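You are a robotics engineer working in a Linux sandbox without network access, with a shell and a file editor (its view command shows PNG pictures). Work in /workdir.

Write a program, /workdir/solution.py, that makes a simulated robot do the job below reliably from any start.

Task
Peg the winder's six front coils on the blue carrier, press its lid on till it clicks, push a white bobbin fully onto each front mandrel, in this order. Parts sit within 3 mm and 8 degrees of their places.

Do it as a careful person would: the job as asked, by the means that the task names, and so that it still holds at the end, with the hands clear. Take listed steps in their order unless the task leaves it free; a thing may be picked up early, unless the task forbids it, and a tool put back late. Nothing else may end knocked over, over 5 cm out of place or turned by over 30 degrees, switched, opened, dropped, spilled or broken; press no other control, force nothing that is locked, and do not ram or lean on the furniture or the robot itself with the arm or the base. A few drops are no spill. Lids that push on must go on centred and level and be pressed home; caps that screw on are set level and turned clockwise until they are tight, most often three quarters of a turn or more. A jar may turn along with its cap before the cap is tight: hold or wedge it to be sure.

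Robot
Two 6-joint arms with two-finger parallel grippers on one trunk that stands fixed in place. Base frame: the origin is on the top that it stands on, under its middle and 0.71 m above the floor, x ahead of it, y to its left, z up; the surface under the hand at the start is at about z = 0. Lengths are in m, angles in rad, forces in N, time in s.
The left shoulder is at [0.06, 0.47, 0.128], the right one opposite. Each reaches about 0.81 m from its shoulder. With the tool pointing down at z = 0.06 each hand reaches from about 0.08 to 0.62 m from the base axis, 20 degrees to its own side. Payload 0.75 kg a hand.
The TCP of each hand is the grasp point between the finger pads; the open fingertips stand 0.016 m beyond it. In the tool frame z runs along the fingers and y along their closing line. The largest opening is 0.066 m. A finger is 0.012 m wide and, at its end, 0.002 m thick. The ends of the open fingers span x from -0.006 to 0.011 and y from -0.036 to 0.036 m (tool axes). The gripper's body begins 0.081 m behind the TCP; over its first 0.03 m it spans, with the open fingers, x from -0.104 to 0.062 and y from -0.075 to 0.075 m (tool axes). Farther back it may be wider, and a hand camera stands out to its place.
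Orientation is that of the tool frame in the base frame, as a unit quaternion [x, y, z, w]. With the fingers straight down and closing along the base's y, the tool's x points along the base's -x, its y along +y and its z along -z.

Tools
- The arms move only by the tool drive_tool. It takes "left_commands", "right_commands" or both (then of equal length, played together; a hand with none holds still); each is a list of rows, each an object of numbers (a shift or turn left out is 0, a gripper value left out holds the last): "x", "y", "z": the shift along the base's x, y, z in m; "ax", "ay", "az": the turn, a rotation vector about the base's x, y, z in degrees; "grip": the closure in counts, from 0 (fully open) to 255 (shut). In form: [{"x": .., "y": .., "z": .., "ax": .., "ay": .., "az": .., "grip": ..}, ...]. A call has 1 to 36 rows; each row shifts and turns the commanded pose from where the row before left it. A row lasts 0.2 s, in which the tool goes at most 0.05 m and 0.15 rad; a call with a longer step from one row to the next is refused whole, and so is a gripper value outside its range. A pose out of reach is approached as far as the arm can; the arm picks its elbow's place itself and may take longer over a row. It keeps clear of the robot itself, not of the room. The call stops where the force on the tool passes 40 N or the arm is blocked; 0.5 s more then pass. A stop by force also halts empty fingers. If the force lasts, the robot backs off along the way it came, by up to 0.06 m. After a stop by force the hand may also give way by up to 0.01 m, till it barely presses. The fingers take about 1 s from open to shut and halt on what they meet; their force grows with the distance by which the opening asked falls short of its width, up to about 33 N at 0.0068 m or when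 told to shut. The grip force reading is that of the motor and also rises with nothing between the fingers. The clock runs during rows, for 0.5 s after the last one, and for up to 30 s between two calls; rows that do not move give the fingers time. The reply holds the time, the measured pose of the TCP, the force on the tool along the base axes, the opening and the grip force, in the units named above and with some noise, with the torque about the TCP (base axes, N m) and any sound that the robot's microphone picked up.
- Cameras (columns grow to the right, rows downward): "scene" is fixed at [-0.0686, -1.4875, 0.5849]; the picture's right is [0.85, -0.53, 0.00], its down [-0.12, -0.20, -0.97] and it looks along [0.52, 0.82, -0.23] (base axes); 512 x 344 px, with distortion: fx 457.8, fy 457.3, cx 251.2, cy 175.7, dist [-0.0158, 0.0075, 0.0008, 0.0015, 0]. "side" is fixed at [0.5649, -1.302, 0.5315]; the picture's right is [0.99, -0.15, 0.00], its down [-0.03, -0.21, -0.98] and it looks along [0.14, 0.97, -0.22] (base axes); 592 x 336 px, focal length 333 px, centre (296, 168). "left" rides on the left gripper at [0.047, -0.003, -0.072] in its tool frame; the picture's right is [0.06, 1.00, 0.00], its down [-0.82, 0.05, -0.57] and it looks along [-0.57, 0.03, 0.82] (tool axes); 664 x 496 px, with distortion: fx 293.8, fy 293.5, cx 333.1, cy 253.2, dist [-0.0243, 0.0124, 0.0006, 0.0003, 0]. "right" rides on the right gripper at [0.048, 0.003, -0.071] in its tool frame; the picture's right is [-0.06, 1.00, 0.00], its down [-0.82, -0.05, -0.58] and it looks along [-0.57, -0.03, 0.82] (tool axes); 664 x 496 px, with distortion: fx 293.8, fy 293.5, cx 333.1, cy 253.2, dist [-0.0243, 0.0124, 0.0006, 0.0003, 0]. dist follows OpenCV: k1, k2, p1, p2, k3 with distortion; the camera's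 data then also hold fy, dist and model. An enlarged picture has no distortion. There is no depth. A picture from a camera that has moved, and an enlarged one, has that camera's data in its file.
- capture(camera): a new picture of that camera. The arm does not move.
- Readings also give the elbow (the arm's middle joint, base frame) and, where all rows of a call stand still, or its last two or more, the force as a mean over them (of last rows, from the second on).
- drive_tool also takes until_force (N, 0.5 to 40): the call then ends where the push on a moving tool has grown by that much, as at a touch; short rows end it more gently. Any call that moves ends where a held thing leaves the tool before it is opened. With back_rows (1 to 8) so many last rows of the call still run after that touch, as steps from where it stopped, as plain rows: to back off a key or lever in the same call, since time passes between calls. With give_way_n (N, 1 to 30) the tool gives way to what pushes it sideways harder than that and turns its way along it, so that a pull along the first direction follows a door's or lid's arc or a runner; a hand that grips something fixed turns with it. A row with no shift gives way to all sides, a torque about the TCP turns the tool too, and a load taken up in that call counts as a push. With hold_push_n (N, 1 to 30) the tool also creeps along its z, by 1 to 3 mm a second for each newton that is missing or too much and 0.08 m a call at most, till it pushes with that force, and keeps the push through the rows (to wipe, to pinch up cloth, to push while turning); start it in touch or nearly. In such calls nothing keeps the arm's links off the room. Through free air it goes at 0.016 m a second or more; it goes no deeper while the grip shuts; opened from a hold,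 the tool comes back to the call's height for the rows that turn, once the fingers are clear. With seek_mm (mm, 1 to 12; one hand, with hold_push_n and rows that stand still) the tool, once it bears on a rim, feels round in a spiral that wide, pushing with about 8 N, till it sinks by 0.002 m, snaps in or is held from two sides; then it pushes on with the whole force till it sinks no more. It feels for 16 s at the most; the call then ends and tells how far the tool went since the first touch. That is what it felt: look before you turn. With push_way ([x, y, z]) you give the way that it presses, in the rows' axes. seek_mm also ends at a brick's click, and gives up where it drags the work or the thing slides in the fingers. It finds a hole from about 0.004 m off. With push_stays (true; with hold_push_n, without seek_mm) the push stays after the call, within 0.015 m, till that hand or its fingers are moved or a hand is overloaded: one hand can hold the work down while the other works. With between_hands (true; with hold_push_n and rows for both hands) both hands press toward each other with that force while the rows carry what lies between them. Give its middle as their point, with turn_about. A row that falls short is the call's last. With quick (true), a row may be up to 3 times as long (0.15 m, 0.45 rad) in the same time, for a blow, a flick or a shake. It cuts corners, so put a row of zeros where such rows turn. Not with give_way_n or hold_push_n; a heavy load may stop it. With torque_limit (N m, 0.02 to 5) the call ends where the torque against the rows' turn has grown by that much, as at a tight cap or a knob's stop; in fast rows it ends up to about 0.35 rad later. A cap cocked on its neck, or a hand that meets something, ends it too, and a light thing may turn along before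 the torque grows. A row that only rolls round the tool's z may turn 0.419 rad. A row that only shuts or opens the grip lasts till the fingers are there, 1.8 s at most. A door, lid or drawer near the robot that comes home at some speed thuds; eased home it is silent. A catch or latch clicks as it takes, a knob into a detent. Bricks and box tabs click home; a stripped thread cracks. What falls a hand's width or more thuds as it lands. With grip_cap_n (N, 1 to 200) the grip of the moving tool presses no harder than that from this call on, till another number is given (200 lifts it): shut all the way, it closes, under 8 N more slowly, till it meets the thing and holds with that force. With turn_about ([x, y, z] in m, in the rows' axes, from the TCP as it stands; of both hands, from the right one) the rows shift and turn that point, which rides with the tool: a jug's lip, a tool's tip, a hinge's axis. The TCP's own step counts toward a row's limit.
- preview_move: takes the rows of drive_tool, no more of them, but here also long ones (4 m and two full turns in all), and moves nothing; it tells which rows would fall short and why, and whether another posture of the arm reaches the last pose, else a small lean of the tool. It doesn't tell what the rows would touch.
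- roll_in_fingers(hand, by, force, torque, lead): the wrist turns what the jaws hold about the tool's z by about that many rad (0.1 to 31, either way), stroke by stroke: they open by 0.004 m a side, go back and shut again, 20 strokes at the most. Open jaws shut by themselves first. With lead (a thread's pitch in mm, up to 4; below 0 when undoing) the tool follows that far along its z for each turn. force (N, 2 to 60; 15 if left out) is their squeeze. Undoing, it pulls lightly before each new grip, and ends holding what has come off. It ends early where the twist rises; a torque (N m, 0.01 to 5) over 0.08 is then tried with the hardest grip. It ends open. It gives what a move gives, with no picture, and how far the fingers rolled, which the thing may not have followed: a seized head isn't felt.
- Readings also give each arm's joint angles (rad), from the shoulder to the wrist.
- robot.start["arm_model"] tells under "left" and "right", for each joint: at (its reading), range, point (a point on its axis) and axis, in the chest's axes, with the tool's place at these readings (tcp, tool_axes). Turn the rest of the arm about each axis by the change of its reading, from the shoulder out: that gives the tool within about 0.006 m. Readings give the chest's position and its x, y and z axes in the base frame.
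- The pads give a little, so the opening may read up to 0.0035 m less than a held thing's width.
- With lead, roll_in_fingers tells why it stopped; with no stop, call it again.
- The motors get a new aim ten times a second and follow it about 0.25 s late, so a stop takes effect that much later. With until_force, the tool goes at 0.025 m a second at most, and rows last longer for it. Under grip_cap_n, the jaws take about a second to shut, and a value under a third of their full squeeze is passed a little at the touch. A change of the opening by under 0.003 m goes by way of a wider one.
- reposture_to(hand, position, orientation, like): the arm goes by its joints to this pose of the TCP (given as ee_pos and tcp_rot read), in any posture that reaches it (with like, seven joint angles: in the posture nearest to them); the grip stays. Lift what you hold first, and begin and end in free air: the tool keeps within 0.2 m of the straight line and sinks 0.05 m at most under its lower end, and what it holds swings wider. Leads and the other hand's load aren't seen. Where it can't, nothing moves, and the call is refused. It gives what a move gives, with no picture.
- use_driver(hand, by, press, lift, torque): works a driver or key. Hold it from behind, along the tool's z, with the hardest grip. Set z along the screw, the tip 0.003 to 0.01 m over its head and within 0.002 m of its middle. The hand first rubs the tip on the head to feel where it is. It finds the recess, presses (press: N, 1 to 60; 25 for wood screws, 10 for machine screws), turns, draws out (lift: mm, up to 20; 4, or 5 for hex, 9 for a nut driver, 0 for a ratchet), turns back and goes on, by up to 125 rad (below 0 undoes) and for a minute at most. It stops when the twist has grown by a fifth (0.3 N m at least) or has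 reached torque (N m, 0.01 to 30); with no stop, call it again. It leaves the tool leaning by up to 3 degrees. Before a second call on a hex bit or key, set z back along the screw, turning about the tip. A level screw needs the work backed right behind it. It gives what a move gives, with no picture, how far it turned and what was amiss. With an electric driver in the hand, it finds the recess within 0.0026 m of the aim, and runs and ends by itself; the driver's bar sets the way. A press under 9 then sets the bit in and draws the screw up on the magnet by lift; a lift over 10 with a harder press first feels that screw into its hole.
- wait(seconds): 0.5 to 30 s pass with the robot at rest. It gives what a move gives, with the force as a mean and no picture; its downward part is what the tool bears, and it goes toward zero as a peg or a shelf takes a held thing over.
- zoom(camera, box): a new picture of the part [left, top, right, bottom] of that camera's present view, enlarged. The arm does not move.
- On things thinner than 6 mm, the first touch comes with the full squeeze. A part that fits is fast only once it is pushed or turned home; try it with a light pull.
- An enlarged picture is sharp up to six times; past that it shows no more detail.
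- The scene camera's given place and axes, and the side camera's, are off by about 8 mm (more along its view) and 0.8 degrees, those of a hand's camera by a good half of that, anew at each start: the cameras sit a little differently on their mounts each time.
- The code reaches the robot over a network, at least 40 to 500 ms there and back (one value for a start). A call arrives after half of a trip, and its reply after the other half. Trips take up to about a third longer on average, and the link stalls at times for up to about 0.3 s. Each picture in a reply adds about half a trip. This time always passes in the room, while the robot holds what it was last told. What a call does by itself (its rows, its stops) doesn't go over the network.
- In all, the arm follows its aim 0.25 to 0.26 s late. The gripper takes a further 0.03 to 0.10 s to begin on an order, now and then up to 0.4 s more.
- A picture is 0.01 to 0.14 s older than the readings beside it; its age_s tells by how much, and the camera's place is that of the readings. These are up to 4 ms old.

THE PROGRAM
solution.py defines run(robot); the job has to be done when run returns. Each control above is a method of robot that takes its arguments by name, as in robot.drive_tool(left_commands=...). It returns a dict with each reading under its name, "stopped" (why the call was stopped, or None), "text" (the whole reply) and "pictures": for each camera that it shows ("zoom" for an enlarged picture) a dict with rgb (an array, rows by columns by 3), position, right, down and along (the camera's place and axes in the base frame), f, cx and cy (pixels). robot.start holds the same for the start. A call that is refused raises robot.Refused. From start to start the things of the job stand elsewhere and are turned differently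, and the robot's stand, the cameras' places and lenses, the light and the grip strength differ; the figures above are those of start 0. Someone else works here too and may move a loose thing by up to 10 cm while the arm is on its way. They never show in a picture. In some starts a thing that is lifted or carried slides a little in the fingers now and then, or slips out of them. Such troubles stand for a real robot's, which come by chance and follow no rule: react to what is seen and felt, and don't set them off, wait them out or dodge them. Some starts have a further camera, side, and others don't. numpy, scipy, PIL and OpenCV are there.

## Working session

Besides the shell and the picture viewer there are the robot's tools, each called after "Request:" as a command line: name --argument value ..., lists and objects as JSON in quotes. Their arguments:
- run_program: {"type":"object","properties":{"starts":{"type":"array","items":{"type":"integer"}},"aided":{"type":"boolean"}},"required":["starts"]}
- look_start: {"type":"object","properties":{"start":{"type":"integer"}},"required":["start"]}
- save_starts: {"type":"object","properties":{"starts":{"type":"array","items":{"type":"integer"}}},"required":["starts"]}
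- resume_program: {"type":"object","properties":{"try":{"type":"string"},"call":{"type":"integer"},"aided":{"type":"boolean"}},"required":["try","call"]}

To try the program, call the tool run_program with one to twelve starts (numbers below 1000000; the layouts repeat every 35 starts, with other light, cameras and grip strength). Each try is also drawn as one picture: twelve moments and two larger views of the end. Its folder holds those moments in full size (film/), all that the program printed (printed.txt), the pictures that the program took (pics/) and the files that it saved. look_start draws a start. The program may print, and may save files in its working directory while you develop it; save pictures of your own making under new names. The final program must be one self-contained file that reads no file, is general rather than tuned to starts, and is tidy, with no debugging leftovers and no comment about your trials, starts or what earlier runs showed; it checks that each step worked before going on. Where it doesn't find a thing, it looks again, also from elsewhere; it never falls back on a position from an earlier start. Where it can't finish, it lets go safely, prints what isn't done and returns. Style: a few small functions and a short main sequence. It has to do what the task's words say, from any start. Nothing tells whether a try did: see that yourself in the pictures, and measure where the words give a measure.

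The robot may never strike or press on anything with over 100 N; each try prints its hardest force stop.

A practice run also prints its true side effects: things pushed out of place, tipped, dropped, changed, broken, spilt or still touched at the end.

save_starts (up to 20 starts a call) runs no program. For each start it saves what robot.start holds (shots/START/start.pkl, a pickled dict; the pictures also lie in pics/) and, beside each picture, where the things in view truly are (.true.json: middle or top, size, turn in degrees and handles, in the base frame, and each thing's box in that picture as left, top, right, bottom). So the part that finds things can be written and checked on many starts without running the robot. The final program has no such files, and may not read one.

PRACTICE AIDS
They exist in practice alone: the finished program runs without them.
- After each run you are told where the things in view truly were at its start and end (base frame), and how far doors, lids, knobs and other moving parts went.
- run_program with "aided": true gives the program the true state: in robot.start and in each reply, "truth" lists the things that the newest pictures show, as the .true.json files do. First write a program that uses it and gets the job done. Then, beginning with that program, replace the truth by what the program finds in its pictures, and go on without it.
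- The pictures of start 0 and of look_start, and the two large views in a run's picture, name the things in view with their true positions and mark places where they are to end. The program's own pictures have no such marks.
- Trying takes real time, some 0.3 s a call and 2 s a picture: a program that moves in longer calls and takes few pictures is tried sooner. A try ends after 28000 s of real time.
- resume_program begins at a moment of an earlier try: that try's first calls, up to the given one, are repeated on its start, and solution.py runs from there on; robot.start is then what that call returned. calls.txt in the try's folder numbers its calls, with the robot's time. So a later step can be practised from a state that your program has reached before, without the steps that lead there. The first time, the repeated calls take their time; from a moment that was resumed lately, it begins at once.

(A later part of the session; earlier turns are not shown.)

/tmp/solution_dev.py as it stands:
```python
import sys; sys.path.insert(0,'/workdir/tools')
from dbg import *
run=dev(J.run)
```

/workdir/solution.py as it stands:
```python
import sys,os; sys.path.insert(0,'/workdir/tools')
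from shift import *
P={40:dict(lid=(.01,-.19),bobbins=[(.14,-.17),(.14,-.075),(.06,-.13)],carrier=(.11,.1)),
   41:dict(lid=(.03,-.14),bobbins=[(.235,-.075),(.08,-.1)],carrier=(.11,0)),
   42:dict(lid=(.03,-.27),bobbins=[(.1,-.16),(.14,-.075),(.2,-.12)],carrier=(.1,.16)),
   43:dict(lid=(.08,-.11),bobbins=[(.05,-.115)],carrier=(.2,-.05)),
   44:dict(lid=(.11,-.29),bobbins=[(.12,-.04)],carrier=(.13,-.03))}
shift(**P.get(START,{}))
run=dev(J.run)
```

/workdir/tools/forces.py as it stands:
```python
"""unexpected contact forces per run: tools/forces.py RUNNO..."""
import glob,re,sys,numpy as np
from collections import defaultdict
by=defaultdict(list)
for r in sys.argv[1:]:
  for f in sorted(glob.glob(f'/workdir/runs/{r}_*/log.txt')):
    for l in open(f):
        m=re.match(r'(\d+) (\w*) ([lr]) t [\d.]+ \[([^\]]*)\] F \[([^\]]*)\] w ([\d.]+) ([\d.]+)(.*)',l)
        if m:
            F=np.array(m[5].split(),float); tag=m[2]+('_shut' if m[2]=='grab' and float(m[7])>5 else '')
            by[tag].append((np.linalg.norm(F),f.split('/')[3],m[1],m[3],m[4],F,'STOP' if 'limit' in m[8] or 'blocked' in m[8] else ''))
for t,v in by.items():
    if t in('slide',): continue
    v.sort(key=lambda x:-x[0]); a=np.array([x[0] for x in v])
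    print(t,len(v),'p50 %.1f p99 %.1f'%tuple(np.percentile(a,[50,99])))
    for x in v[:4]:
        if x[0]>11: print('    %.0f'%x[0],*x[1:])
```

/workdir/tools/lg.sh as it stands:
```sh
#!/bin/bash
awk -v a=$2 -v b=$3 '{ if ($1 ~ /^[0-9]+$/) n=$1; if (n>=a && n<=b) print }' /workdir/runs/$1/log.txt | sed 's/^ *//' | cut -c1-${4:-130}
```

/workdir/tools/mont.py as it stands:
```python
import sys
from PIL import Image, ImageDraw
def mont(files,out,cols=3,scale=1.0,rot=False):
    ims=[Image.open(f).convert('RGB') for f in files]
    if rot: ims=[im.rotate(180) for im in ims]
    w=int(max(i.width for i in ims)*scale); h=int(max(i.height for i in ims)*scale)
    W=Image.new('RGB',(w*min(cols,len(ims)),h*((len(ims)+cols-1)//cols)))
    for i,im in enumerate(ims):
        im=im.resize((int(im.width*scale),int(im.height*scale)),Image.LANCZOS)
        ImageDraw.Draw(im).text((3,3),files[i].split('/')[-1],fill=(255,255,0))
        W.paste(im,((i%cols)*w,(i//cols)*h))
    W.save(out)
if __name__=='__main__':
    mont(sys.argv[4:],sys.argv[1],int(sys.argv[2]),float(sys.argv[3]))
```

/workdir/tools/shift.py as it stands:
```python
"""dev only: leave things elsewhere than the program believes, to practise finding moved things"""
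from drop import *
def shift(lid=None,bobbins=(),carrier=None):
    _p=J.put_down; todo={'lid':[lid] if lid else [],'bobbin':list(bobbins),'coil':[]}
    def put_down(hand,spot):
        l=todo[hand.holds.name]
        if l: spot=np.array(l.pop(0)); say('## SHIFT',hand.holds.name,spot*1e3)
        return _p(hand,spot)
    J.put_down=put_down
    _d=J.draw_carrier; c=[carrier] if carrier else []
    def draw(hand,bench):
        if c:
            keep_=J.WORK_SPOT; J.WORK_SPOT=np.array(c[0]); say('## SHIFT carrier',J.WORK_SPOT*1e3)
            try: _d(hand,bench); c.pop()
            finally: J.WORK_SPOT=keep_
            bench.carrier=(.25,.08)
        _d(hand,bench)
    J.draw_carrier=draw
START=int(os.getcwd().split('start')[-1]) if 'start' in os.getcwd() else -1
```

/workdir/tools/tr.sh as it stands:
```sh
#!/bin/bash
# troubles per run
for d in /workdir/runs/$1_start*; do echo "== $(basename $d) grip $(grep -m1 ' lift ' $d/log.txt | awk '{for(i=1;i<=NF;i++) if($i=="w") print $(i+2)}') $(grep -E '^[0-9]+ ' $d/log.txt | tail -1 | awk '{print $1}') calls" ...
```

```bash
cd /workdir && cp /tmp/solution_dev.py solution.py && cp -r src old/src_ctx9b
```

```text
(no output)
```

Request:
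run_program --starts '[59,60,61,62,65,66,67,68,69,71,72,73]'

```text
start 59: the program ran to its end; ended at 897 s after 607 calls; force stops 0; side effects: none; picture: runs/039_start59/film.png
truly, at the start (base frame, m): blue coil carrier middle [0.298, 0.087, 0.013], turned -96.0 degrees; wound coil middle [0.448, 0.124, 0.227], turned -90.0 degrees; wound coil middle [0.448, 0.024, 0.227], turned -90.0 degrees; wound coil middle [0.448, -0.076, 0.227], turned -90.0 degrees; wound coil middle [0.448, -0.176, 0.227], turned -90.0 degrees; wound coil middle [0.448, -0.276, 0.227], turned -90.0 degrees; wound coil middle [0.448, -0.376, 0.227], turned -90.0 degrees; clear carrier lid middle [0.272, -0.082, 0.024], turned -93.0 degrees; wound coil middle [0.685, 0.124, 0.297], turned -90.0 degrees; wound coil middle [0.685, 0.024, 0.297], turned -90.0 degrees; wound coil middle [0.685, -0.076, 0.297], turned -90.0 degrees; wound coil middle [0.685, -0.176, 0.297], turned -90.0 degrees; wound coil middle [0.685, -0.276, 0.297], turned -90.0 degrees; wound coil middle [0.685, -0.376, 0.297], turned -90.0 degrees; white bobbin middle [0.279, -0.34, 0.019], turned -75.0 degrees; white bobbin middle [0.29, -0.382, 0.019], turned -75.0 degrees
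truly, at the end (base frame, m): blue coil carrier middle [0.202, 0.063, 0.013], turned -92.0 degrees; wound coil middle [0.224, 0.106, 0.021], turned -92.0 degrees; wound coil middle [0.182, 0.107, 0.021], turned -92.0 degrees; wound coil middle [0.223, 0.062, 0.021], turned -92.0 degrees; wound coil middle [0.181, 0.063, 0.021], turned -91.0 degrees; wound coil middle [0.221, 0.018, 0.021], turned -92.0 degrees; wound coil middle [0.18, 0.019, 0.021], turned -91.0 degrees; clear carrier lid middle [0.202, 0.063, 0.03], turned -92.0 degrees; wound coil middle [0.685, 0.124, 0.297], turned -90.0 degrees; wound coil middle [0.685, 0.024, 0.297], turned -90.0 degrees; wound coil middle [0.685, -0.076, 0.297], turned -90.0 degrees; wound coil middle [0.685, -0.176, 0.297], turned -90.0 degrees; wound coil middle [0.685, -0.276, 0.297], turned -90.0 degrees; wound coil middle [0.685, -0.376, 0.297], turned -90.0 degrees; white bobbin middle [0.449, -0.376, 0.227], turned -90.0 degrees; white bobbin middle [0.449, 0.024, 0.227], turned -90.0 degrees

start 60: the program ran to its end; ended at 775 s after 593 calls; force stops 0; side effects: none; picture: runs/039_start60/film.png
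truly, at the start (base frame, m): blue coil carrier middle [0.239, 0.083, 0.013], turned -90.0 degrees; wound coil middle [0.448, 0.124, 0.227], turned -90.0 degrees; wound coil middle [0.448, 0.024, 0.227], turned -90.0 degrees; wound coil middle [0.448, -0.076, 0.227], turned -90.0 degrees; wound coil middle [0.448, -0.176, 0.227], turned -90.0 degrees; wound coil middle [0.448, -0.276, 0.227], turned -90.0 degrees; wound coil middle [0.448, -0.376, 0.227], turned -90.0 degrees; clear carrier lid middle [0.302, -0.08, 0.024], turned -97.0 degrees; wound coil middle [0.685, 0.124, 0.297], turned -90.0 degrees; wound coil middle [0.685, 0.024, 0.297], turned -90.0 degrees; wound coil middle [0.685, -0.076, 0.297], turned -90.0 degrees; wound coil middle [0.685, -0.176, 0.297], turned -90.0 degrees; wound coil middle [0.685, -0.276, 0.297], turned -90.0 degrees; wound coil middle [0.685, -0.376, 0.297], turned -90.0 degrees; white bobbin middle [0.268, -0.325, 0.019], turned -60.0 degrees; white bobbin middle [0.29, -0.363, 0.019], turned -60.0 degrees
truly, at the end (base frame, m): blue coil carrier middle [0.207, 0.05, 0.013], turned -90.0 degrees; wound coil middle [0.227, 0.094, 0.021], turned -90.0 degrees; wound coil middle [0.186, 0.094, 0.021], turned -90.0 degrees; wound coil middle [0.227, 0.05, 0.021], turned -90.0 degrees; wound coil middle [0.186, 0.05, 0.021], turned -90.0 degrees; wound coil middle [0.227, 0.006, 0.021], turned -90.0 degrees; wound coil middle [0.185, 0.006, 0.021], turned -90.0 degrees; clear carrier lid middle [0.207, 0.05, 0.03], turned -90.0 degrees; wound coil middle [0.685, 0.124, 0.297], turned -90.0 degrees; wound coil middle [0.685, 0.024, 0.297], turned -90.0 degrees; wound coil middle [0.685, -0.076, 0.297], turned -90.0 degrees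; wound coil middle [0.685, -0.176, 0.297], turned -90.0 degrees; wound coil middle [0.685, -0.276, 0.297], turned -90.0 degrees; wound coil middle [0.685, -0.376, 0.297], turned -90.0 degrees; white bobbin middle [0.449, -0.276, 0.227], turned -90.0 degrees; white bobbin middle [0.449, 0.024, 0.227], turned -90.0 degrees

start 61: the program ran to its end; ended at 203 s after 173 calls; force stops 0; side effects: none; picture: runs/039_start61/film.png
truly, at the start (base frame, m): blue coil carrier middle [0.241, 0.089, 0.013], turned -85.0 degrees; wound coil middle [0.448, 0.124, 0.227], turned -90.0 degrees; wound coil middle [0.448, 0.024, 0.227], turned -90.0 degrees; wound coil middle [0.448, -0.076, 0.227], turned -90.0 degrees; wound coil middle [0.448, -0.176, 0.227], turned -90.0 degrees; wound coil middle [0.448, -0.276, 0.227], turned -90.0 degrees; wound coil middle [0.448, -0.376, 0.227], turned -90.0 degrees; clear carrier lid middle [0.291, -0.074, 0.024], turned -84.0 degrees; wound coil middle [0.685, 0.124, 0.297], turned -90.0 degrees; wound coil middle [0.685, 0.024, 0.297], turned -90.0 degrees; wound coil middle [0.685, -0.076, 0.297], turned -90.0 degrees; wound coil middle [0.685, -0.176, 0.297], turned -90.0 degrees; wound coil middle [0.685, -0.276, 0.297], turned -90.0 degrees; wound coil middle [0.685, -0.376, 0.297], turned -90.0 degrees; white bobbin middle [0.308, -0.342, 0.019], turned -99.0 degrees; white bobbin middle [0.302, -0.385, 0.019], turned -99.0 degrees
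truly, at the end (base frame, m): blue coil carrier middle [0.241, 0.089, 0.013], turned -85.0 degrees; wound coil middle [0.448, 0.124, 0.227], turned -90.0 degrees; wound coil middle [0.448, 0.024, 0.227], turned -90.0 degrees; wound coil middle [0.448, -0.076, 0.227], turned -90.0 degrees; wound coil middle [0.448, -0.176, 0.227], turned -90.0 degrees; wound coil middle [0.448, -0.276, 0.227], turned -90.0 degrees; wound coil middle [0.448, -0.376, 0.227], turned -90.0 degrees; clear carrier lid middle [0.379, -0.054, 0.024], turned -85.0 degrees; wound coil middle [0.685, 0.124, 0.297], turned -90.0 degrees; wound coil middle [0.685, 0.024, 0.297], turned -90.0 degrees; wound coil middle [0.685, -0.076, 0.297], turned -90.0 degrees; wound coil middle [0.685, -0.176, 0.297], turned -90.0 degrees; wound coil middle [0.685, -0.276, 0.297], turned -90.0 degrees; wound coil middle [0.685, -0.376, 0.297], turned -90.0 degrees; white bobbin middle [0.308, -0.342, 0.019], turned -99.0 degrees; white bobbin middle [0.302, -0.385, 0.019], turned -99.0 degrees

start 62: the program ran to its end; ended at 792 s after 602 calls; force stops 0; side effects: none; picture: runs/039_start62/film.png
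truly, at the start (base frame, m): blue coil carrier middle [0.292, 0.088, 0.013], turned -90.0 degrees; wound coil middle [0.448, 0.124, 0.227], turned -90.0 degrees; wound coil middle [0.448, 0.024, 0.227], turned -90.0 degrees; wound coil middle [0.448, -0.076, 0.227], turned -90.0 degrees; wound coil middle [0.448, -0.176, 0.227], turned -90.0 degrees; wound coil middle [0.448, -0.276, 0.227], turned -90.0 degrees; wound coil middle [0.448, -0.376, 0.227], turned -90.0 degrees; clear carrier lid middle [0.292, -0.08, 0.024], turned -91.0 degrees; wound coil middle [0.685, 0.124, 0.297], turned -90.0 degrees; wound coil middle [0.685, 0.024, 0.297], turned -90.0 degrees; wound coil middle [0.685, -0.076, 0.297], turned -90.0 degrees; wound coil middle [0.685, -0.176, 0.297], turned -90.0 degrees; wound coil middle [0.685, -0.276, 0.297], turned -90.0 degrees; wound coil middle [0.685, -0.376, 0.297], turned -90.0 degrees; white bobbin middle [0.289, -0.319, 0.019], turned -105.0 degrees; white bobbin middle [0.278, -0.362, 0.019], turned -105.0 degrees
truly, at the end (base frame, m): blue coil carrier middle [0.197, 0.056, 0.013], turned -89.0 degrees; wound coil middle [0.217, 0.1, 0.021], turned -89.0 degrees; wound coil middle [0.176, 0.1, 0.021], turned -89.0 degrees; wound coil middle [0.218, 0.057, 0.021], turned -90.0 degrees; wound coil middle [0.176, 0.056, 0.021], turned -89.0 degrees; wound coil middle [0.219, 0.013, 0.021], turned -89.0 degrees; wound coil middle [0.177, 0.012, 0.021], turned -89.0 degrees; clear carrier lid middle [0.197, 0.056, 0.03], turned -89.0 degrees; wound coil middle [0.685, 0.124, 0.297], turned -90.0 degrees; wound coil middle [0.685, 0.024, 0.297], turned -90.0 degrees; wound coil middle [0.685, -0.076, 0.297], turned -90.0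 degrees; wound coil middle [0.685, -0.176, 0.297], turned -90.0 degrees; wound coil middle [0.685, -0.276, 0.297], turned -90.0 degrees; wound coil middle [0.685, -0.376, 0.297], turned -90.0 degrees; white bobbin middle [0.449, 0.124, 0.227], turned -90.0 degrees; white bobbin middle [0.449, 0.024, 0.227], turned -90.0 degrees

start 65: the program ran to its end; ended at 1053 s after 658 calls; force stops 0; side effects: none; picture: runs/039_start65/film.png
truly, at the start (base frame, m): blue coil carrier middle [0.256, 0.09, 0.013], turned -86.0 degrees; wound coil middle [0.448, 0.124, 0.227], turned -90.0 degrees; wound coil middle [0.448, 0.024, 0.227], turned -90.0 degrees; wound coil middle [0.448, -0.076, 0.227], turned -90.0 degrees; wound coil middle [0.448, -0.176, 0.227], turned -90.0 degrees; wound coil middle [0.448, -0.276, 0.227], turned -90.0 degrees; wound coil middle [0.448, -0.376, 0.227], turned -90.0 degrees; clear carrier lid middle [0.249, -0.077, 0.024], turned -85.0 degrees; wound coil middle [0.685, 0.124, 0.297], turned -90.0 degrees; wound coil middle [0.685, 0.024, 0.297], turned -90.0 degrees; wound coil middle [0.685, -0.076, 0.297], turned -90.0 degrees; wound coil middle [0.685, -0.176, 0.297], turned -90.0 degrees; wound coil middle [0.685, -0.276, 0.297], turned -90.0 degrees; wound coil middle [0.685, -0.376, 0.297], turned -90.0 degrees; white bobbin middle [0.278, -0.343, 0.019], turned -84.0 degrees; white bobbin middle [0.283, -0.387, 0.019], turned -84.0 degrees
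truly, at the end (base frame, m): blue coil carrier middle [0.204, 0.06, 0.013], turned -89.0 degrees; wound coil middle [0.224, 0.104, 0.021], turned -89.0 degrees; wound coil middle [0.182, 0.103, 0.021], turned -88.0 degrees; wound coil middle [0.225, 0.06, 0.021], turned -89.0 degrees; wound coil middle [0.183, 0.059, 0.021], turned -89.0 degrees; wound coil middle [0.226, 0.016, 0.021], turned -89.0 degrees; wound coil middle [0.184, 0.015, 0.021], turned -88.0 degrees; clear carrier lid middle [0.204, 0.06, 0.03], turned -89.0 degrees; wound coil middle [0.685, 0.124, 0.297], turned -90.0 degrees; wound coil middle [0.685, 0.024, 0.297], turned -90.0 degrees; wound coil middle [0.685, -0.076, 0.297], turned -90.0 degrees; wound coil middle [0.685, -0.176, 0.297], turned -90.0 degrees; wound coil middle [0.685, -0.276, 0.297], turned -90.0 degrees; wound coil middle [0.685, -0.376, 0.297], turned -90.0 degrees; white bobbin middle [0.449, -0.376, 0.227], turned -90.0 degrees; white bobbin middle [0.449, 0.024, 0.227], turned -90.0 degrees

start 66: the program ran to its end; ended at 977 s after 648 calls; force stops 0; side effects: none; picture: runs/039_start66/film.png
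truly, at the start (base frame, m): blue coil carrier middle [0.246, 0.018, 0.013], turned -93.0 degrees; wound coil middle [0.398, 0.074, 0.227], turned -90.0 degrees; wound coil middle [0.398, -0.026, 0.227], turned -90.0 degrees; wound coil middle [0.398, -0.126, 0.227], turned -90.0 degrees; wound coil middle [0.398, -0.226, 0.227], turned -90.0 degrees; wound coil middle [0.398, -0.326, 0.227], turned -90.0 degrees; wound coil middle [0.398, -0.426, 0.227], turned -90.0 degrees; clear carrier lid middle [0.213, -0.123, 0.024], turned 175.0 degrees; wound coil middle [0.635, -0.026, 0.297], turned -90.0 degrees; wound coil middle [0.635, -0.126, 0.297], turned -90.0 degrees; wound coil middle [0.635, -0.226, 0.297], turned -90.0 degrees; wound coil middle [0.635, -0.326, 0.297], turned -90.0 degrees; wound coil middle [0.635, -0.426, 0.297], turned -90.0 degrees; white bobbin middle [0.221, -0.371, 0.019], turned -72.0 degrees; white bobbin middle [0.235, -0.413, 0.019], turned -72.0 degrees; white bobbin middle [0.248, -0.455, 0.019], turned -72.0 degrees
truly, at the end (base frame, m): blue coil carrier middle [0.197, 0.046, 0.013], turned -87.0 degrees; wound coil middle [0.215, 0.091, 0.021], turned -87.0 degrees; wound coil middle [0.174, 0.088, 0.021], turned -87.0 degrees; wound coil middle [0.218, 0.047, 0.021], turned -87.0 degrees; wound coil middle [0.177, 0.045, 0.021], turned -87.0 degrees; wound coil middle [0.221, 0.003, 0.021], turned -87.0 degrees; wound coil middle [0.179, 0.001, 0.021], turned -87.0 degrees; clear carrier lid middle [0.197, 0.046, 0.03], turned 93.0 degrees; wound coil middle [0.635, -0.026, 0.297], turned -90.0 degrees; wound coil middle [0.635, -0.126, 0.297], turned -90.0 degrees; wound coil middle [0.635, -0.226, 0.297], turned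 -90.0 degrees; wound coil middle [0.635, -0.326, 0.297], turned -90.0 degrees; wound coil middle [0.635, -0.426, 0.297], turned -90.0 degrees; white bobbin middle [0.399, -0.326, 0.227], turned -90.0 degrees; white bobbin middle [0.399, -0.026, 0.227], turned -90.0 degrees; white bobbin middle [0.399, 0.074, 0.227], turned -90.0 degrees

start 67: the program ran to its end; ended at 897 s after 607 calls; force stops 0; side effects: none; picture: runs/039_start67/film.png
truly, at the start (base frame, m): blue coil carrier middle [0.306, 0.092, 0.013], turned -104.0 degrees; wound coil middle [0.448, 0.024, 0.227], turned -90.0 degrees; wound coil middle [0.448, -0.076, 0.227], turned -90.0 degrees; wound coil middle [0.448, -0.176, 0.227], turned -90.0 degrees; wound coil middle [0.448, -0.276, 0.227], turned -90.0 degrees; wound coil middle [0.448, -0.376, 0.227], turned -90.0 degrees; clear carrier lid middle [0.215, -0.079, 0.024], turned -80.0 degrees; wound coil middle [0.685, 0.024, 0.297], turned -90.0 degrees; wound coil middle [0.685, -0.076, 0.297], turned -90.0 degrees; wound coil middle [0.685, -0.176, 0.297], turned -90.0 degrees; wound coil middle [0.685, -0.276, 0.297], turned -90.0 degrees; wound coil middle [0.685, -0.376, 0.297], turned -90.0 degrees; white bobbin middle [0.265, -0.332, 0.019], turned -93.0 degrees; white bobbin middle [0.262, -0.375, 0.019], turned -93.0 degrees; white bobbin middle [0.26, -0.419, 0.019], turned -93.0 degrees; white bobbin middle [0.223, -0.329, 0.019], turned -93.0 degrees
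truly, at the end (base frame, m): blue coil carrier middle [0.202, 0.054, 0.013], turned -86.0 degrees; wound coil middle [0.178, 0.096, 0.021], turned -86.0 degrees; wound coil middle [0.223, 0.055, 0.021], turned -85.0 degrees; wound coil middle [0.181, 0.052, 0.021], turned -85.0 degrees; wound coil middle [0.226, 0.011, 0.021], turned -85.0 degrees; wound coil middle [0.185, 0.008, 0.021], turned -85.0 degrees; clear carrier lid middle [0.202, 0.054, 0.03], turned -86.0 degrees; wound coil middle [0.685, 0.024, 0.297], turned -90.0 degrees; wound coil middle [0.685, -0.076, 0.297], turned -90.0 degrees; wound coil middle [0.685, -0.176, 0.297], turned -90.0 degrees; wound coil middle [0.685, -0.276, 0.297], turned -90.0 degrees; wound coil middle [0.685, -0.376, 0.297], turned -90.0 degrees; white bobbin middle [0.449, -0.376, 0.227], turned -90.0 degrees; white bobbin middle [0.449, 0.124, 0.227], turned -90.0 degrees; white bobbin middle [0.449, 0.024, 0.227], turned -90.0 degrees; white bobbin middle [0.449, -0.276, 0.227], turned -90.0 degrees

start 68: the program ran to its end; ended at 766 s after 581 calls; force stops 0; side effects: none; picture: runs/039_start68/film.png
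truly, at the start (base frame, m): blue coil carrier middle [0.236, 0.093, 0.013], turned -110.0 degrees; wound coil middle [0.448, 0.124, 0.227], turned -90.0 degrees; wound coil middle [0.448, 0.024, 0.227], turned -90.0 degrees; wound coil middle [0.448, -0.076, 0.227], turned -90.0 degrees; wound coil middle [0.448, -0.176, 0.227], turned -90.0 degrees; wound coil middle [0.448, -0.276, 0.227], turned -90.0 degrees; wound coil middle [0.448, -0.376, 0.227], turned -90.0 degrees; clear carrier lid middle [0.258, -0.082, 0.024], turned -93.0 degrees; wound coil middle [0.685, 0.124, 0.297], turned -90.0 degrees; wound coil middle [0.685, 0.024, 0.297], turned -90.0 degrees; wound coil middle [0.685, -0.076, 0.297], turned -90.0 degrees; wound coil middle [0.685, -0.176, 0.297], turned -90.0 degrees; wound coil middle [0.685, -0.276, 0.297], turned -90.0 degrees; wound coil middle [0.685, -0.376, 0.297], turned -90.0 degrees; white bobbin middle [0.283, -0.321, 0.019], turned -87.0 degrees; white bobbin middle [0.286, -0.365, 0.019], turned -87.0 degrees
truly, at the end (base frame, m): blue coil carrier middle [0.193, 0.054, 0.013], turned -91.0 degrees; wound coil middle [0.215, 0.098, 0.021], turned -91.0 degrees; wound coil middle [0.173, 0.099, 0.021], turned -91.0 degrees; wound coil middle [0.214, 0.054, 0.021], turned -91.0 degrees; wound coil middle [0.172, 0.055, 0.021], turned -91.0 degrees; wound coil middle [0.214, 0.01, 0.021], turned -91.0 degrees; wound coil middle [0.172, 0.011, 0.021], turned -91.0 degrees; clear carrier lid middle [0.193, 0.054, 0.03], turned -91.0 degrees; wound coil middle [0.685, 0.124, 0.297], turned -90.0 degrees; wound coil middle [0.685, 0.024, 0.297], turned -90.0 degrees; wound coil middle [0.685, -0.076, 0.297], turned -90.0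 degrees; wound coil middle [0.685, -0.176, 0.297], turned -90.0 degrees; wound coil middle [0.685, -0.276, 0.297], turned -90.0 degrees; wound coil middle [0.685, -0.376, 0.297], turned -90.0 degrees; white bobbin middle [0.449, -0.376, 0.227], turned -90.0 degrees; white bobbin middle [0.449, 0.024, 0.227], turned -90.0 degrees

start 69: the program ran to its end; ended at 789 s after 578 calls; force stops 0; side effects: none; picture: runs/039_start69/film.png
truly, at the start (base frame, m): blue coil carrier middle [0.255, 0.098, 0.013], turned -89.0 degrees; wound coil middle [0.398, 0.124, 0.227], turned -90.0 degrees; wound coil middle [0.398, 0.024, 0.227], turned -90.0 degrees; wound coil middle [0.398, -0.076, 0.227], turned -90.0 degrees; wound coil middle [0.398, -0.176, 0.227], turned -90.0 degrees; wound coil middle [0.398, -0.276, 0.227], turned -90.0 degrees; wound coil middle [0.398, -0.376, 0.227], turned -90.0 degrees; clear carrier lid middle [0.243, -0.086, 0.024], turned -155.0 degrees; wound coil middle [0.635, 0.024, 0.297], turned -90.0 degrees; wound coil middle [0.635, -0.076, 0.297], turned -90.0 degrees; wound coil middle [0.635, -0.176, 0.297], turned -90.0 degrees; wound coil middle [0.635, -0.276, 0.297], turned -90.0 degrees; wound coil middle [0.635, -0.376, 0.297], turned -90.0 degrees; white bobbin middle [0.242, -0.342, 0.019], turned -67.0 degrees; white bobbin middle [0.259, -0.383, 0.019], turned -67.0 degrees; white bobbin middle [0.277, -0.423, 0.019], turned -67.0 degrees
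truly, at the end (base frame, m): blue coil carrier middle [0.196, 0.063, 0.013], turned -92.0 degrees; wound coil middle [0.218, 0.107, 0.021], turned -91.0 degrees; wound coil middle [0.177, 0.108, 0.021], turned -91.0 degrees; wound coil middle [0.217, 0.063, 0.021], turned -91.0 degrees; wound coil middle [0.175, 0.064, 0.021], turned -92.0 degrees; wound coil middle [0.216, 0.019, 0.021], turned -92.0 degrees; wound coil middle [0.174, 0.02, 0.021], turned -91.0 degrees; clear carrier lid middle [0.196, 0.063, 0.03], turned -92.0 degrees; wound coil middle [0.635, 0.024, 0.297], turned -90.0 degrees; wound coil middle [0.635, -0.076, 0.297], turned -90.0 degrees; wound coil middle [0.635, -0.176, 0.297], turned -90.0 degrees; wound coil middle [0.635, -0.276, 0.297], turned -90.0 degrees; wound coil middle [0.635, -0.376, 0.297], turned -90.0 degrees; white bobbin middle [0.399, -0.376, 0.227], turned -90.0 degrees; white bobbin middle [0.399, 0.024, 0.227], turned -90.0 degrees; white bobbin middle [0.399, -0.076, 0.227], turned -90.0 degrees

start 71: the program ran to its end; ended at 873 s after 645 calls; force stops 0; side effects: none; picture: runs/039_start71/film.png
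truly, at the start (base frame, m): blue coil carrier middle [0.223, 0.114, 0.013], turned -2.0 degrees; wound coil middle [0.398, 0.124, 0.227], turned -90.0 degrees; wound coil middle [0.398, 0.024, 0.227], turned -90.0 degrees; wound coil middle [0.398, -0.076, 0.227], turned -90.0 degrees; wound coil middle [0.398, -0.176, 0.227], turned -90.0 degrees; wound coil middle [0.398, -0.276, 0.227], turned -90.0 degrees; wound coil middle [0.398, -0.376, 0.227], turned -90.0 degrees; clear carrier lid middle [0.236, -0.074, 0.024], turned -77.0 degrees; wound coil middle [0.635, 0.124, 0.297], turned -90.0 degrees; wound coil middle [0.635, 0.024, 0.297], turned -90.0 degrees; wound coil middle [0.635, -0.076, 0.297], turned -90.0 degrees; wound coil middle [0.635, -0.176, 0.297], turned -90.0 degrees; wound coil middle [0.635, -0.276, 0.297], turned -90.0 degrees; wound coil middle [0.635, -0.376, 0.297], turned -90.0 degrees; white bobbin middle [0.209, -0.362, 0.019], turned -58.0 degrees; white bobbin middle [0.232, -0.4, 0.019], turned -58.0 degrees
truly, at the end (base frame, m): blue coil carrier middle [0.209, 0.059, 0.013], turned 88.0 degrees; wound coil middle [0.232, 0.102, 0.021], turned -92.0 degrees; wound coil middle [0.19, 0.104, 0.021], turned -92.0 degrees; wound coil middle [0.23, 0.058, 0.021], turned -93.0 degrees; wound coil middle [0.188, 0.06, 0.021], turned -92.0 degrees; wound coil middle [0.228, 0.014, 0.021], turned -92.0 degrees; wound coil middle [0.186, 0.016, 0.021], turned -92.0 degrees; clear carrier lid middle [0.209, 0.059, 0.03], turned -93.0 degrees; wound coil middle [0.635, 0.124, 0.297], turned -90.0 degrees; wound coil middle [0.635, 0.024, 0.297], turned -90.0 degrees; wound coil middle [0.635, -0.076, 0.297], turned -90.0 degrees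; wound coil middle [0.635, -0.176, 0.297], turned -90.0 degrees; wound coil middle [0.635, -0.276, 0.297], turned -90.0 degrees; wound coil middle [0.635, -0.376, 0.297], turned -90.0 degrees; white bobbin middle [0.399, -0.276, 0.227], turned -90.0 degrees; white bobbin middle [0.399, 0.024, 0.227], turned -90.0 degrees

start 72: the program ran to its end; ended at 908 s after 593 calls; force stops 0; side effects: none; picture: runs/039_start72/film.png
truly, at the start (base frame, m): blue coil carrier middle [0.241, 0.098, 0.013], turned -96.0 degrees; wound coil middle [0.448, 0.124, 0.227], turned -90.0 degrees; wound coil middle [0.448, 0.024, 0.227], turned -90.0 degrees; wound coil middle [0.448, -0.076, 0.227], turned -90.0 degrees; wound coil middle [0.448, -0.176, 0.227], turned -90.0 degrees; wound coil middle [0.448, -0.276, 0.227], turned -90.0 degrees; wound coil middle [0.448, -0.376, 0.227], turned -90.0 degrees; clear carrier lid middle [0.296, -0.074, 0.024], turned -115.0 degrees; wound coil middle [0.685, 0.124, 0.297], turned -90.0 degrees; wound coil middle [0.685, 0.024, 0.297], turned -90.0 degrees; wound coil middle [0.685, -0.076, 0.297], turned -90.0 degrees; wound coil middle [0.685, -0.176, 0.297], turned -90.0 degrees; wound coil middle [0.685, -0.276, 0.297], turned -90.0 degrees; wound coil middle [0.685, -0.376, 0.297], turned -90.0 degrees; white bobbin middle [0.295, -0.351, 0.019], turned -105.0 degrees; white bobbin middle [0.284, -0.393, 0.019], turned -105.0 degrees
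truly, at the end (base frame, m): blue coil carrier middle [0.205, 0.053, 0.013], turned -89.0 degrees; wound coil middle [0.225, 0.097, 0.021], turned -88.0 degrees; wound coil middle [0.184, 0.096, 0.021], turned -89.0 degrees; wound coil middle [0.226, 0.053, 0.021], turned -89.0 degrees; wound coil middle [0.185, 0.052, 0.021], turned -89.0 degrees; wound coil middle [0.227, 0.009, 0.021], turned -88.0 degrees; wound coil middle [0.185, 0.008, 0.021], turned -89.0 degrees; clear carrier lid middle [0.205, 0.053, 0.03], turned -89.0 degrees; wound coil middle [0.685, 0.124, 0.297], turned -90.0 degrees; wound coil middle [0.685, 0.024, 0.297], turned -90.0 degrees; wound coil middle [0.685, -0.076, 0.297], turned -90.0 degrees; wound coil middle [0.685, -0.176, 0.297], turned -90.0 degrees; wound coil middle [0.685, -0.276, 0.297], turned -90.0 degrees; wound coil middle [0.685, -0.376, 0.297], turned -90.0 degrees; white bobbin middle [0.449, 0.124, 0.227], turned -90.0 degrees; white bobbin middle [0.449, 0.024, 0.227], turned -90.0 degrees

start 73: the program ran to its end; ended at 1192 s after 685 calls; force stops 0; side effects: none; picture: runs/039_start73/film.png
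truly, at the start (base frame, m): blue coil carrier middle [0.25, 0.092, 0.013], turned -78.0 degrees; wound coil middle [0.448, 0.124, 0.227], turned -90.0 degrees; wound coil middle [0.448, 0.024, 0.227], turned -90.0 degrees; wound coil middle [0.448, -0.076, 0.227], turned -90.0 degrees; wound coil middle [0.448, -0.176, 0.227], turned -90.0 degrees; wound coil middle [0.448, -0.276, 0.227], turned -90.0 degrees; wound coil middle [0.448, -0.376, 0.227], turned -90.0 degrees; clear carrier lid middle [0.316, -0.077, 0.024], turned -96.0 degrees; wound coil middle [0.685, 0.024, 0.297], turned -90.0 degrees; wound coil middle [0.685, -0.076, 0.297], turned -90.0 degrees; wound coil middle [0.685, -0.176, 0.297], turned -90.0 degrees; wound coil middle [0.685, -0.276, 0.297], turned -90.0 degrees; wound coil middle [0.685, -0.376, 0.297], turned -90.0 degrees; white bobbin middle [0.302, -0.33, 0.019], turned -101.0 degrees; white bobbin middle [0.294, -0.374, 0.019], turned -101.0 degrees; white bobbin middle [0.285, -0.417, 0.019], turned -101.0 degrees
truly, at the end (base frame, m): blue coil carrier middle [0.205, 0.058, 0.013], turned -90.0 degrees; wound coil middle [0.226, 0.102, 0.021], turned -90.0 degrees; wound coil middle [0.184, 0.102, 0.021], turned -90.0 degrees; wound coil middle [0.225, 0.058, 0.021], turned -90.0 degrees; wound coil middle [0.184, 0.058, 0.021], turned -90.0 degrees; wound coil middle [0.225, 0.014, 0.021], turned -90.0 degrees; wound coil middle [0.183, 0.014, 0.021], turned -90.0 degrees; clear carrier lid middle [0.205, 0.058, 0.03], turned -91.0 degrees; wound coil middle [0.685, 0.024, 0.297], turned -90.0 degrees; wound coil middle [0.685, -0.076, 0.297], turned -90.0 degrees; wound coil middle [0.685, -0.176, 0.297], turned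 -90.0 degrees; wound coil middle [0.685, -0.276, 0.297], turned -90.0 degrees; wound coil middle [0.685, -0.376, 0.297], turned -90.0 degrees; white bobbin middle [0.449, 0.124, 0.227], turned -90.0 degrees; white bobbin middle [0.449, 0.024, 0.227], turned -90.0 degrees; white bobbin middle [0.449, -0.376, 0.227], turned -90.0 degrees
```

```bash
cd /workdir; tools/tr.sh 039 200 12; python tools/forces.py 039 | tail -30
```

```text
== 039_start59 grip 33.0 607 calls
== 039_start60 grip 32.9 593 calls
== 039_start61 grip  173 calls
at 22 in grab : the lid was not seen | 
at 52 in find : the lid was not found | 
at 82 in find : the lid was not found | 
at 111 in find : the lid was not found | 
at 140 in find : the lid was not found | 
at 170 in find : the lid was not found | 
Stopped, as the lid was not found. Not done: pegging all six coils, pressing the lid on, mounting all six bobbins.
== 039_start62 grip 33.0 602 calls
275 close_lid r t 382.1 [192.7 -12.7 129.7] F [1.1 4.9 1.3] w 0.0 25.4 stopped in row 10 (right hand): the held thing left the tool; the commanded pose is now th ['heard: thud']
at 275 in close_lid : the right hand did not get where it was sent | the held thing left the tool; the comm
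== 039_start65 grip 23.5 658 calls
at 21 in grab : the lid was not seen | 
== 039_start66 grip 32.9 648 calls
== 039_start67 grip 33.0 607 calls
== 039_start68 grip 25.1 581 calls
== 039_start69 grip 31.9 578 calls
== 039_start71 grip 33.0 645 calls
== 039_start72 grip 33.1 593 calls
== 039_start73 grip 25.8 685 calls
at 337 in close_lid : the lid did not click | 
face 294 p50 2.6 p99 6.1
find_stations 25 p50 3.6 p99 5.2
rest 106 p50 2.4 p99 3.7
hover 266 p50 4.9 p99 8.3
grab 589 p50 2.2 p99 8.5
approach 955 p50 2.3 p99 5.9
grab_shut 193 p50 5.0 p99 8.3
lift 232 p50 2.5 p99 4.7
put_down 114 p50 1.5 p99 4.2
let_go 384 p50 2.3 p99 6.3
draw_carrier 11 p50 6.1 p99 7.0
peg_coil 66 p50 1.5 p99 2.6
enter 165 p50 3.1 p99 8.2
close_lid 60 p50 5.3 p99 9.2
stand_bobbin 26 p50 2.3 p99 3.5
mount_bobbin 66 p50 3.3 p99 5.6
press_bobbin 18 p50 3.0 p99 4.3
 19 p50 3.7 p99 6.2
```

```bash
cd /workdir && cat tools/someone.py; python tools/someone.py 2>&1 | tail -40; tools/lg.sh 039_start61 14 52 150; ls runs/039_start61/pics | head -40
```

```text
"""things that were moved between two sights of them"""
import glob,re,sys,numpy as np
n=0
for f in sorted(glob.glob('/workdir/runs/0[2-9]*_*/log.txt')):
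    if f.split('/')[3]<(sys.argv[1] if len(sys.argv)>1 else '024'): continue
    n+=1; L=open(f).read().split('\n')
    for i,l in enumerate(L):
        m=re.search(r'TROUBLE at (\d+) in (\w+) : the (\w+) was not seen',l)
        if m and m[2] in('grab','home_in','peg_coil','close_lid'):
            kind='coil' if m[3]=='bobbin' else m[3]
            good=lambda x:(q:=re.search(r'look v\d+ %s sh ([\d.]+) \[[^\]]*\] at \[([^\]]*)\]'%kind,x)) and float(q[1])>.6 and np.array(q[2].split(),float)
            a=[g for x in L[:i] if isinstance(g:=good(x),np.ndarray)]; b=[g for x in L[i:] if isinstance(g:=good(x),np.ndarray)]
            tray=[x.split()[-1] for x in L[:i] if 'tray 0.' in x]
            if a and b: print(f.split('/')[3],m[1],m[3],a[-1].round(),b[0].round(),'d',(b[0]-a[-1]).round()[:2],'tray',tray[-1:], 'DROP' if any('@@' in x for x in L[:i]) else '')
print(n,'runs')
029_start31 39 carrier [249.  20.  31.] [177.  68.  33.] d [-72.  49.] tray ['0.298'] 
030_start13 501 bobbin [ 207. -486.   27.] [ 220. -482.   36.] d [13.  4.] tray ['0.300'] 
030_start13 516 bobbin [ 207. -486.   27.] [ 221. -484.   33.] d [14.  3.] tray ['0.300'] 
030_start20 97 carrier [203.   9.  29.] [203.   9.  30.] d [0. 0.] tray ['0.360'] 
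030_start22 328 bobbin [ 324. -427.   27.] [ 324. -427.   28.] d [-0.  0.] tray ['0.350'] 
030_start22 336 bobbin [ 324. -427.   28.] [ 323. -427.   28.] d [-0.  0.] tray ['0.338'] 
030_start22 345 bobbin [ 323. -427.   28.] [ 323. -427.   28.] d [ 0. -0.] tray ['0.338'] 
030_start22 353 bobbin [ 323. -427.   28.] [ 323. -427.   28.] d [0. 0.] tray ['0.338'] 
031_start29 530 bobbin [ 199. -397.   22.] [ 200. -397.   21.] d [1. 0.] tray ['0.338'] 
031_start29 553 bobbin [ 200. -396.   22.] [ 200. -396.   23.] d [-0.  0.] tray ['0.342'] 
031_start29 562 bobbin [ 200. -396.   23.] [ 200. -396.   21.] d [-0. -0.] tray ['0.340'] 
031_start34 19 lid [239. -96.  42.] [ 142. -100.   43.] d [-96.  -4.] tray ['0.302'] 
032_start204 27 lid [211. -68.  44.] [286. -64.  45.] d [75.  4.] tray ['0.312'] 
032_start208 21 lid [251. -74.  39.] [178. -55.  40.] d [-73.  20.] tray ['0.334'] 
033_start211 259 lid [  98. -200.   41.] [  80. -142.   40.] d [-17.  58.] tray ['0.324'] 
036_start213 318 lid [  97. -197.   45.] [188. -60. -20.] d [ 91. 136.] tray ['0.386'] DROP
036_start215 317 lid [160. -38.  16.] [194. -47.  52.] d [35. -8.] tray ['0.352'] DROP
036_start215 349 lid [188. -46.  56.] [193. -47.  54.] d [ 6. -1.] tray ['0.346'] DROP
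036_start215 394 carrier [231.  -5.  30.] [227.  -4.  30.] d [-4.  1.] tray ['0.352'] DROP
036_start48 44 carrier [210.  40.  30.] [251.  12.  30.] d [ 41. -28.] tray ['0.302'] 
037_start44 24 lid [274. -73.  43.] [182. -62.  38.] d [-92.  11.] tray ['0.362'] 
038_start64 47 carrier [286.  89.  33.] [210. 134.  33.] d [-75.  46.] tray ['0.350'] 
039_start61 22 lid [297. -73.  45.] [386. -52.  47.] d [89. 22.] tray ['0.360'] 
039_start65 21 lid [256. -82.  42.] [347. -75.  44.] d [90.  7.] tray ['0.364'] 
108 runs
15 hover r t 28.3 [253.3 -94.9 167.3] F [-2.7 -4.3 -1.4] w 45.0 0.3  
sightings [(294, -72)]
look v007 lid sh 0.97 [-2.1 -1.6  2.2  0.1  1.   0.3] at [296.7 -73.4  44.8]
tray 0.360
> pick_up r lid call 17
lean 0
> grab r lid call 19
20 grab r t 31.7 [300.5 -73.1 110.9] F [-2.5 -4.  -1.6] w 52.8 0.0  
21 grab r t 32.6 [302.1 -72.6  92.5] F [-0.3  0.6  0.6] w 52.8 0.1  
look v008 lid sh 0.36 [-23.4 -12.8  -8.6   0.4  -1.2  -0.9] at [323.3 -82.9  54.3]
!! TROUBLE at 22 in grab : the lid was not seen where it was expected | 
23  r t 34.4 [301.9 -73.   91.6] F [0.5 1.7 0.8] w 52.8 0.0  
24  r t 36.4 [303.4 -71.2 133.1] F [ 0.2  0.6 -2.3] w 52.8 0.0  
> park_lid r call 24
> take r lid call 24
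> find r lid call 24
25 hover r t 37.9 [251.2 -87.6 168.9] F [2.2 4.4 1. ] w 52.8 0.1  
sightings [(376, -51)]
look v009 lid sh 0.61 [-9.5 -1.3 -0.1 -0.6 -3.3 -2.1] at [385.8 -51.9  47.1]
28 hover r t 41.1 [163.8 -87.7 258.5] F [ 0.8 -0.3 -2.3] w 52.8 0.1  
sightings [(380, -51)]
look v010 lid sh 0.59 [-7.7 -2.  -6.1 -1.7 -0.6  3.6] at [388.1 -52.5  53.1]
31 hover r t 44.1 [280.2 -88.8 252.3] F [-2.3 -4.6 -2.7] w 52.8 0.2  
sightings []
33 hover r t 46.4 [147.7 -89.4 257.3] F [2.6 4.7 1.4] w 52.8 0.0  
sightings [(375, -51)]
look v011 lid sh 0.70 [-12.5  -0.1   2.3  -0.7  -3.1  -6. ] at [387.5 -52.1  44.7]
36 hover r t 49.4 [161.9 -26.7 254. ] F [-1.  -6.4 -2.8] w 52.8 0.1  
sightings [(379, -50)]
look v012 lid sh 0.61 [-7.4 -1.3 -7.3  1.   2.3  1.1] at [386.4 -51.3  54.3]
39 hover r t 52.3 [279.  -25.9 254.9] F [-2.3 -6.6 -4. ] w 52.8 0.0  
sightings []
41 hover r t 54.6 [147.8 -23.7 257.9] F [2.1 7.4 2. ] w 52.8 0.1  
sightings [(376, -50)]
look v013 lid sh 0.67 [-12.2  -2.4   2.2  -0.1  -2.9  -5.4] at [388.2 -52.4  44.8]
44 hover r t 58.2 [ 162.  -211.9  266.3] F [1.5 2.  2.2] w 52.8 0.0  
sightings [(379, -65)]
look v014 lid sh 0.69 [ -2.1   9.  -10.6  -1.9   1.7  -6.6] at [381.1 -56.   57.6]
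47 hover r t 61.3 [ 277.9 -209.   253.9] F [-1.8 -2.7 -2.2] w 52.8 0.0  
sightings []
49 hover r t 63.8 [ 104.8 -208.3  258.8] F [1.2 3.1 1. ] w 52.8 0.2  
sightings [(254, 13), (378, -53)]
look v015 lid sh 0.00 [ 0.  0. -0. -0.  0. -0.] at [254.5  13.3  47. ]
look v016 lid sh 0.68 [-15.9   6.4   6.9   1.   -3.2  -4.6] at [394.9 -47.6  40.1]
!! TROUBLE at 52 in find : the lid was not found | 
000_left.json
000_left.png
000_right.json
000_right.png
000_scene.json
000_scene.png
000_side.json
000_side.png
004_zoom.json
004_zoom.png
005_zoom.json
005_zoom.png
007_zoom.json
007_zoom.png
008_zoom.json
008_zoom.png
012_zoom.json
012_zoom.png
013_zoom.json
013_zoom.png
016_zoom.json
016_zoom.png
017_zoom.json
017_zoom.png
020_right.json
020_right.png
021_zoom.json
021_zoom.png
026_zoom.json
026_zoom.png
031_right.json
031_right.png
032_zoom.json
032_zoom.png
035_right.json
035_right.png
036_zoom.json
036_zoom.png
038_right.json
038_right.png
```

View /workdir/runs/039_start61/film.png

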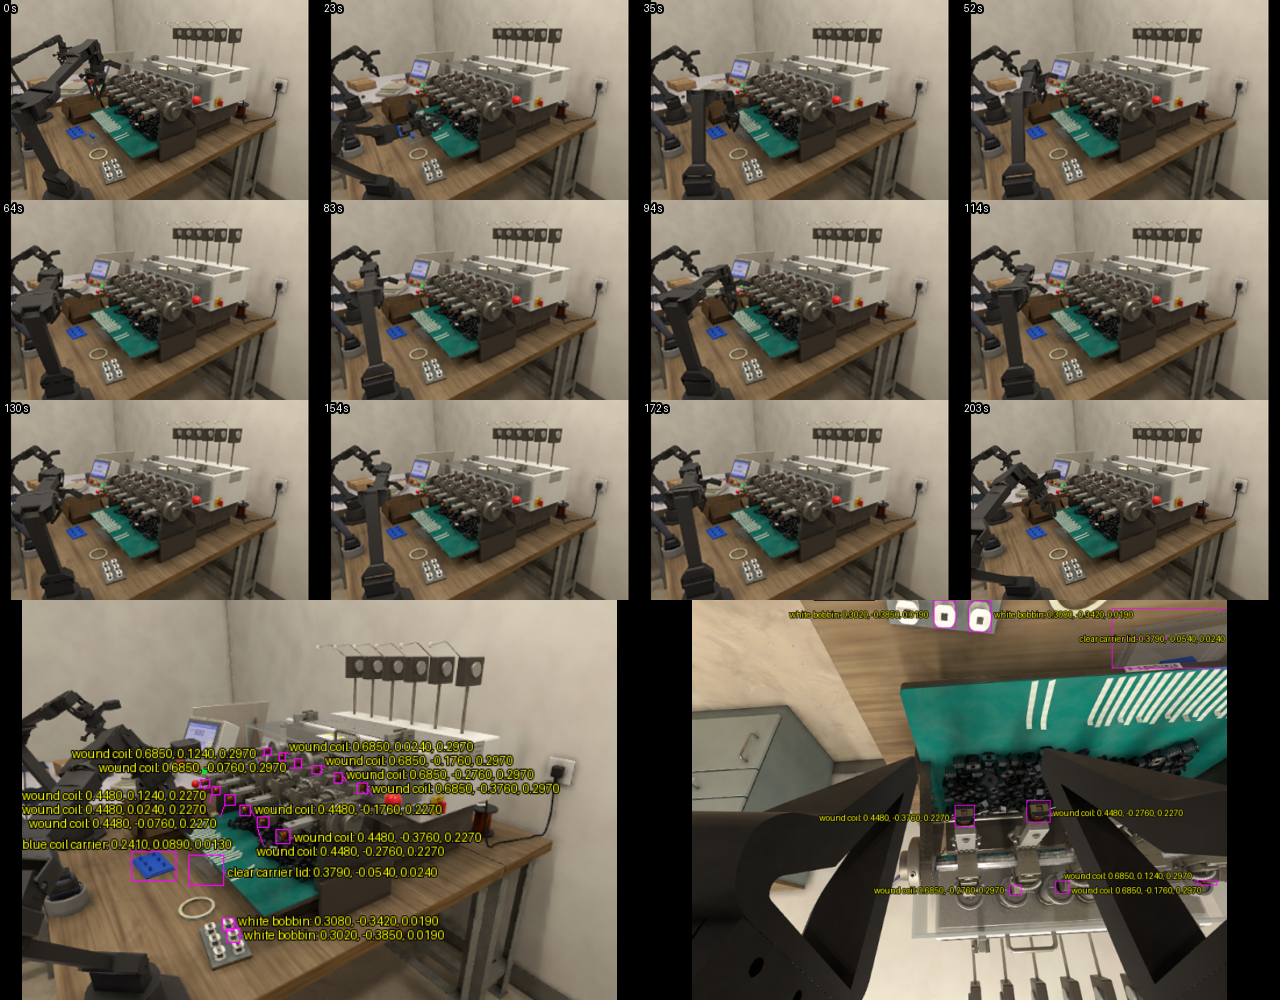

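```bash
cd /workdir && R=runs/039_start61; python tools/mont.py /tmp/m.jpg 3 0.7 $R/pics/020_right.png $R/v009.jpg $R/v011.jpg $R/pics/026_zoom.png $R/pics/031_right.png $R/pics/038_right.png; cat tools/exp.py | head -30; cat tools/drop.py
```

```text
from rec import *
from hand import *
AX=tool(90); DOWN=tool(0)
def flat(S):
    return turn(EZ*np.arctan2(-S[0,1],S[1,1]))
class X:
    def __init__(s,R): s.R=R; s.k=0
    def look(s,h,shape,P,rad,span,known,tag,blockers=(),middle=None,spins=(0,)):
        v=h.view(P[:3,3] if middle is None else middle,span+2*rad); v.blockers+=[(b,inv(h.camera)@T) for b,T in blockers]
        S,sh=h.locate(v,shape,P,rad,spins=np.array(spins)*DEG)
        s.k+=1; keep('v%02d_%s'%(s.k,tag),draw(v,shape,inv(h.camera)@S))
        Q=S if known is None else h.level(S,known(S)); print('  look',s.k,tag,'share %.2f'%sh,mmdeg(gap(P,S)),'lean',turn_of(h.lean)/DEG,Q[:3,3]*1e3); return Q
    def take(s,h,P,known,depth=.011):
        R=s.R; R.tag='take'; ax=P[:3,2]
        P=s.look(h,PART,P,.02,.04,known,'far',spins=(-6,-3,0,3,6))
        h.travel(shifted(P,z=-.02),grip=.035)
        P=s.look(h,PART,P,.005,.035,known,'near')
        h.approach(shifted(P,z=-.004),ax,within=.001)
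        h.push(ax*((shifted(P,z=depth)[:3,3]-h.pose[:3,3])@ax)); print('  miss',mmdeg(gap(shifted(P,z=depth),h.pose)))
        h.grip(0); H=inv(h.pose)@P
        R.tag='pull'; h.push(-ax*.032,stride=.004)
        S=s.look(h,PART,h.pose@H,.005,.03,None,'held'); H=inv(h.pose)@S; print('  H',mmdeg(gap(np.eye(4),H)))
        return P,H
    def seat(s,C,k): return C@pose(np.r_[PEGS[k],30]*MM,DOWN)
    def peg(s,h,H,C,k,full):
        R=s.R; R.tag='peg'
        bl=lambda C:[(PART_ROOM,h.pose@H)]+[(PART_ROOM,s.seat(C,j)) for j in full]
        h.travel(shifted(s.seat(C,k),z=-.05)@inv(H))
        C=s.look(h,CARRIER,C,.02,.09,flat,'car',bl(C),spins=(-4,-2,0,2,4))
        h.travel(shifted(s.seat(C,k),z=-.028)@inv(H))
"""dev only: let a held thing fall on purpose, to practise the recovery"""
from dbg import *
def plan(drops):
    """drops: list of [kind name, tag, nth such travel, fraction]"""
    _t=H.Hand.travel; count={}
    def travel(self,*targets,**k):
        if self.holds:
            key=(self.holds.name,S['R'].tag); count[key]=count.get(key,0)+1
            for d in drops:
                if tuple(d[:3])==key+(count[key],):
                    A,B=self.pose,targets[-1]; g=gap(A,B)*d[3]
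                    _t(self,A@pose(g[:3],turn(g[3:])))
                    say('@@ DROP',d,self.pose[:3,3]*1e3)
                    self.grip(0.066); self.drive([STILL]*3); self.grip(0)
                    raise Trouble('dropped on purpose')
        return _t(self,*targets,**k)
    H.Hand.travel=travel
```

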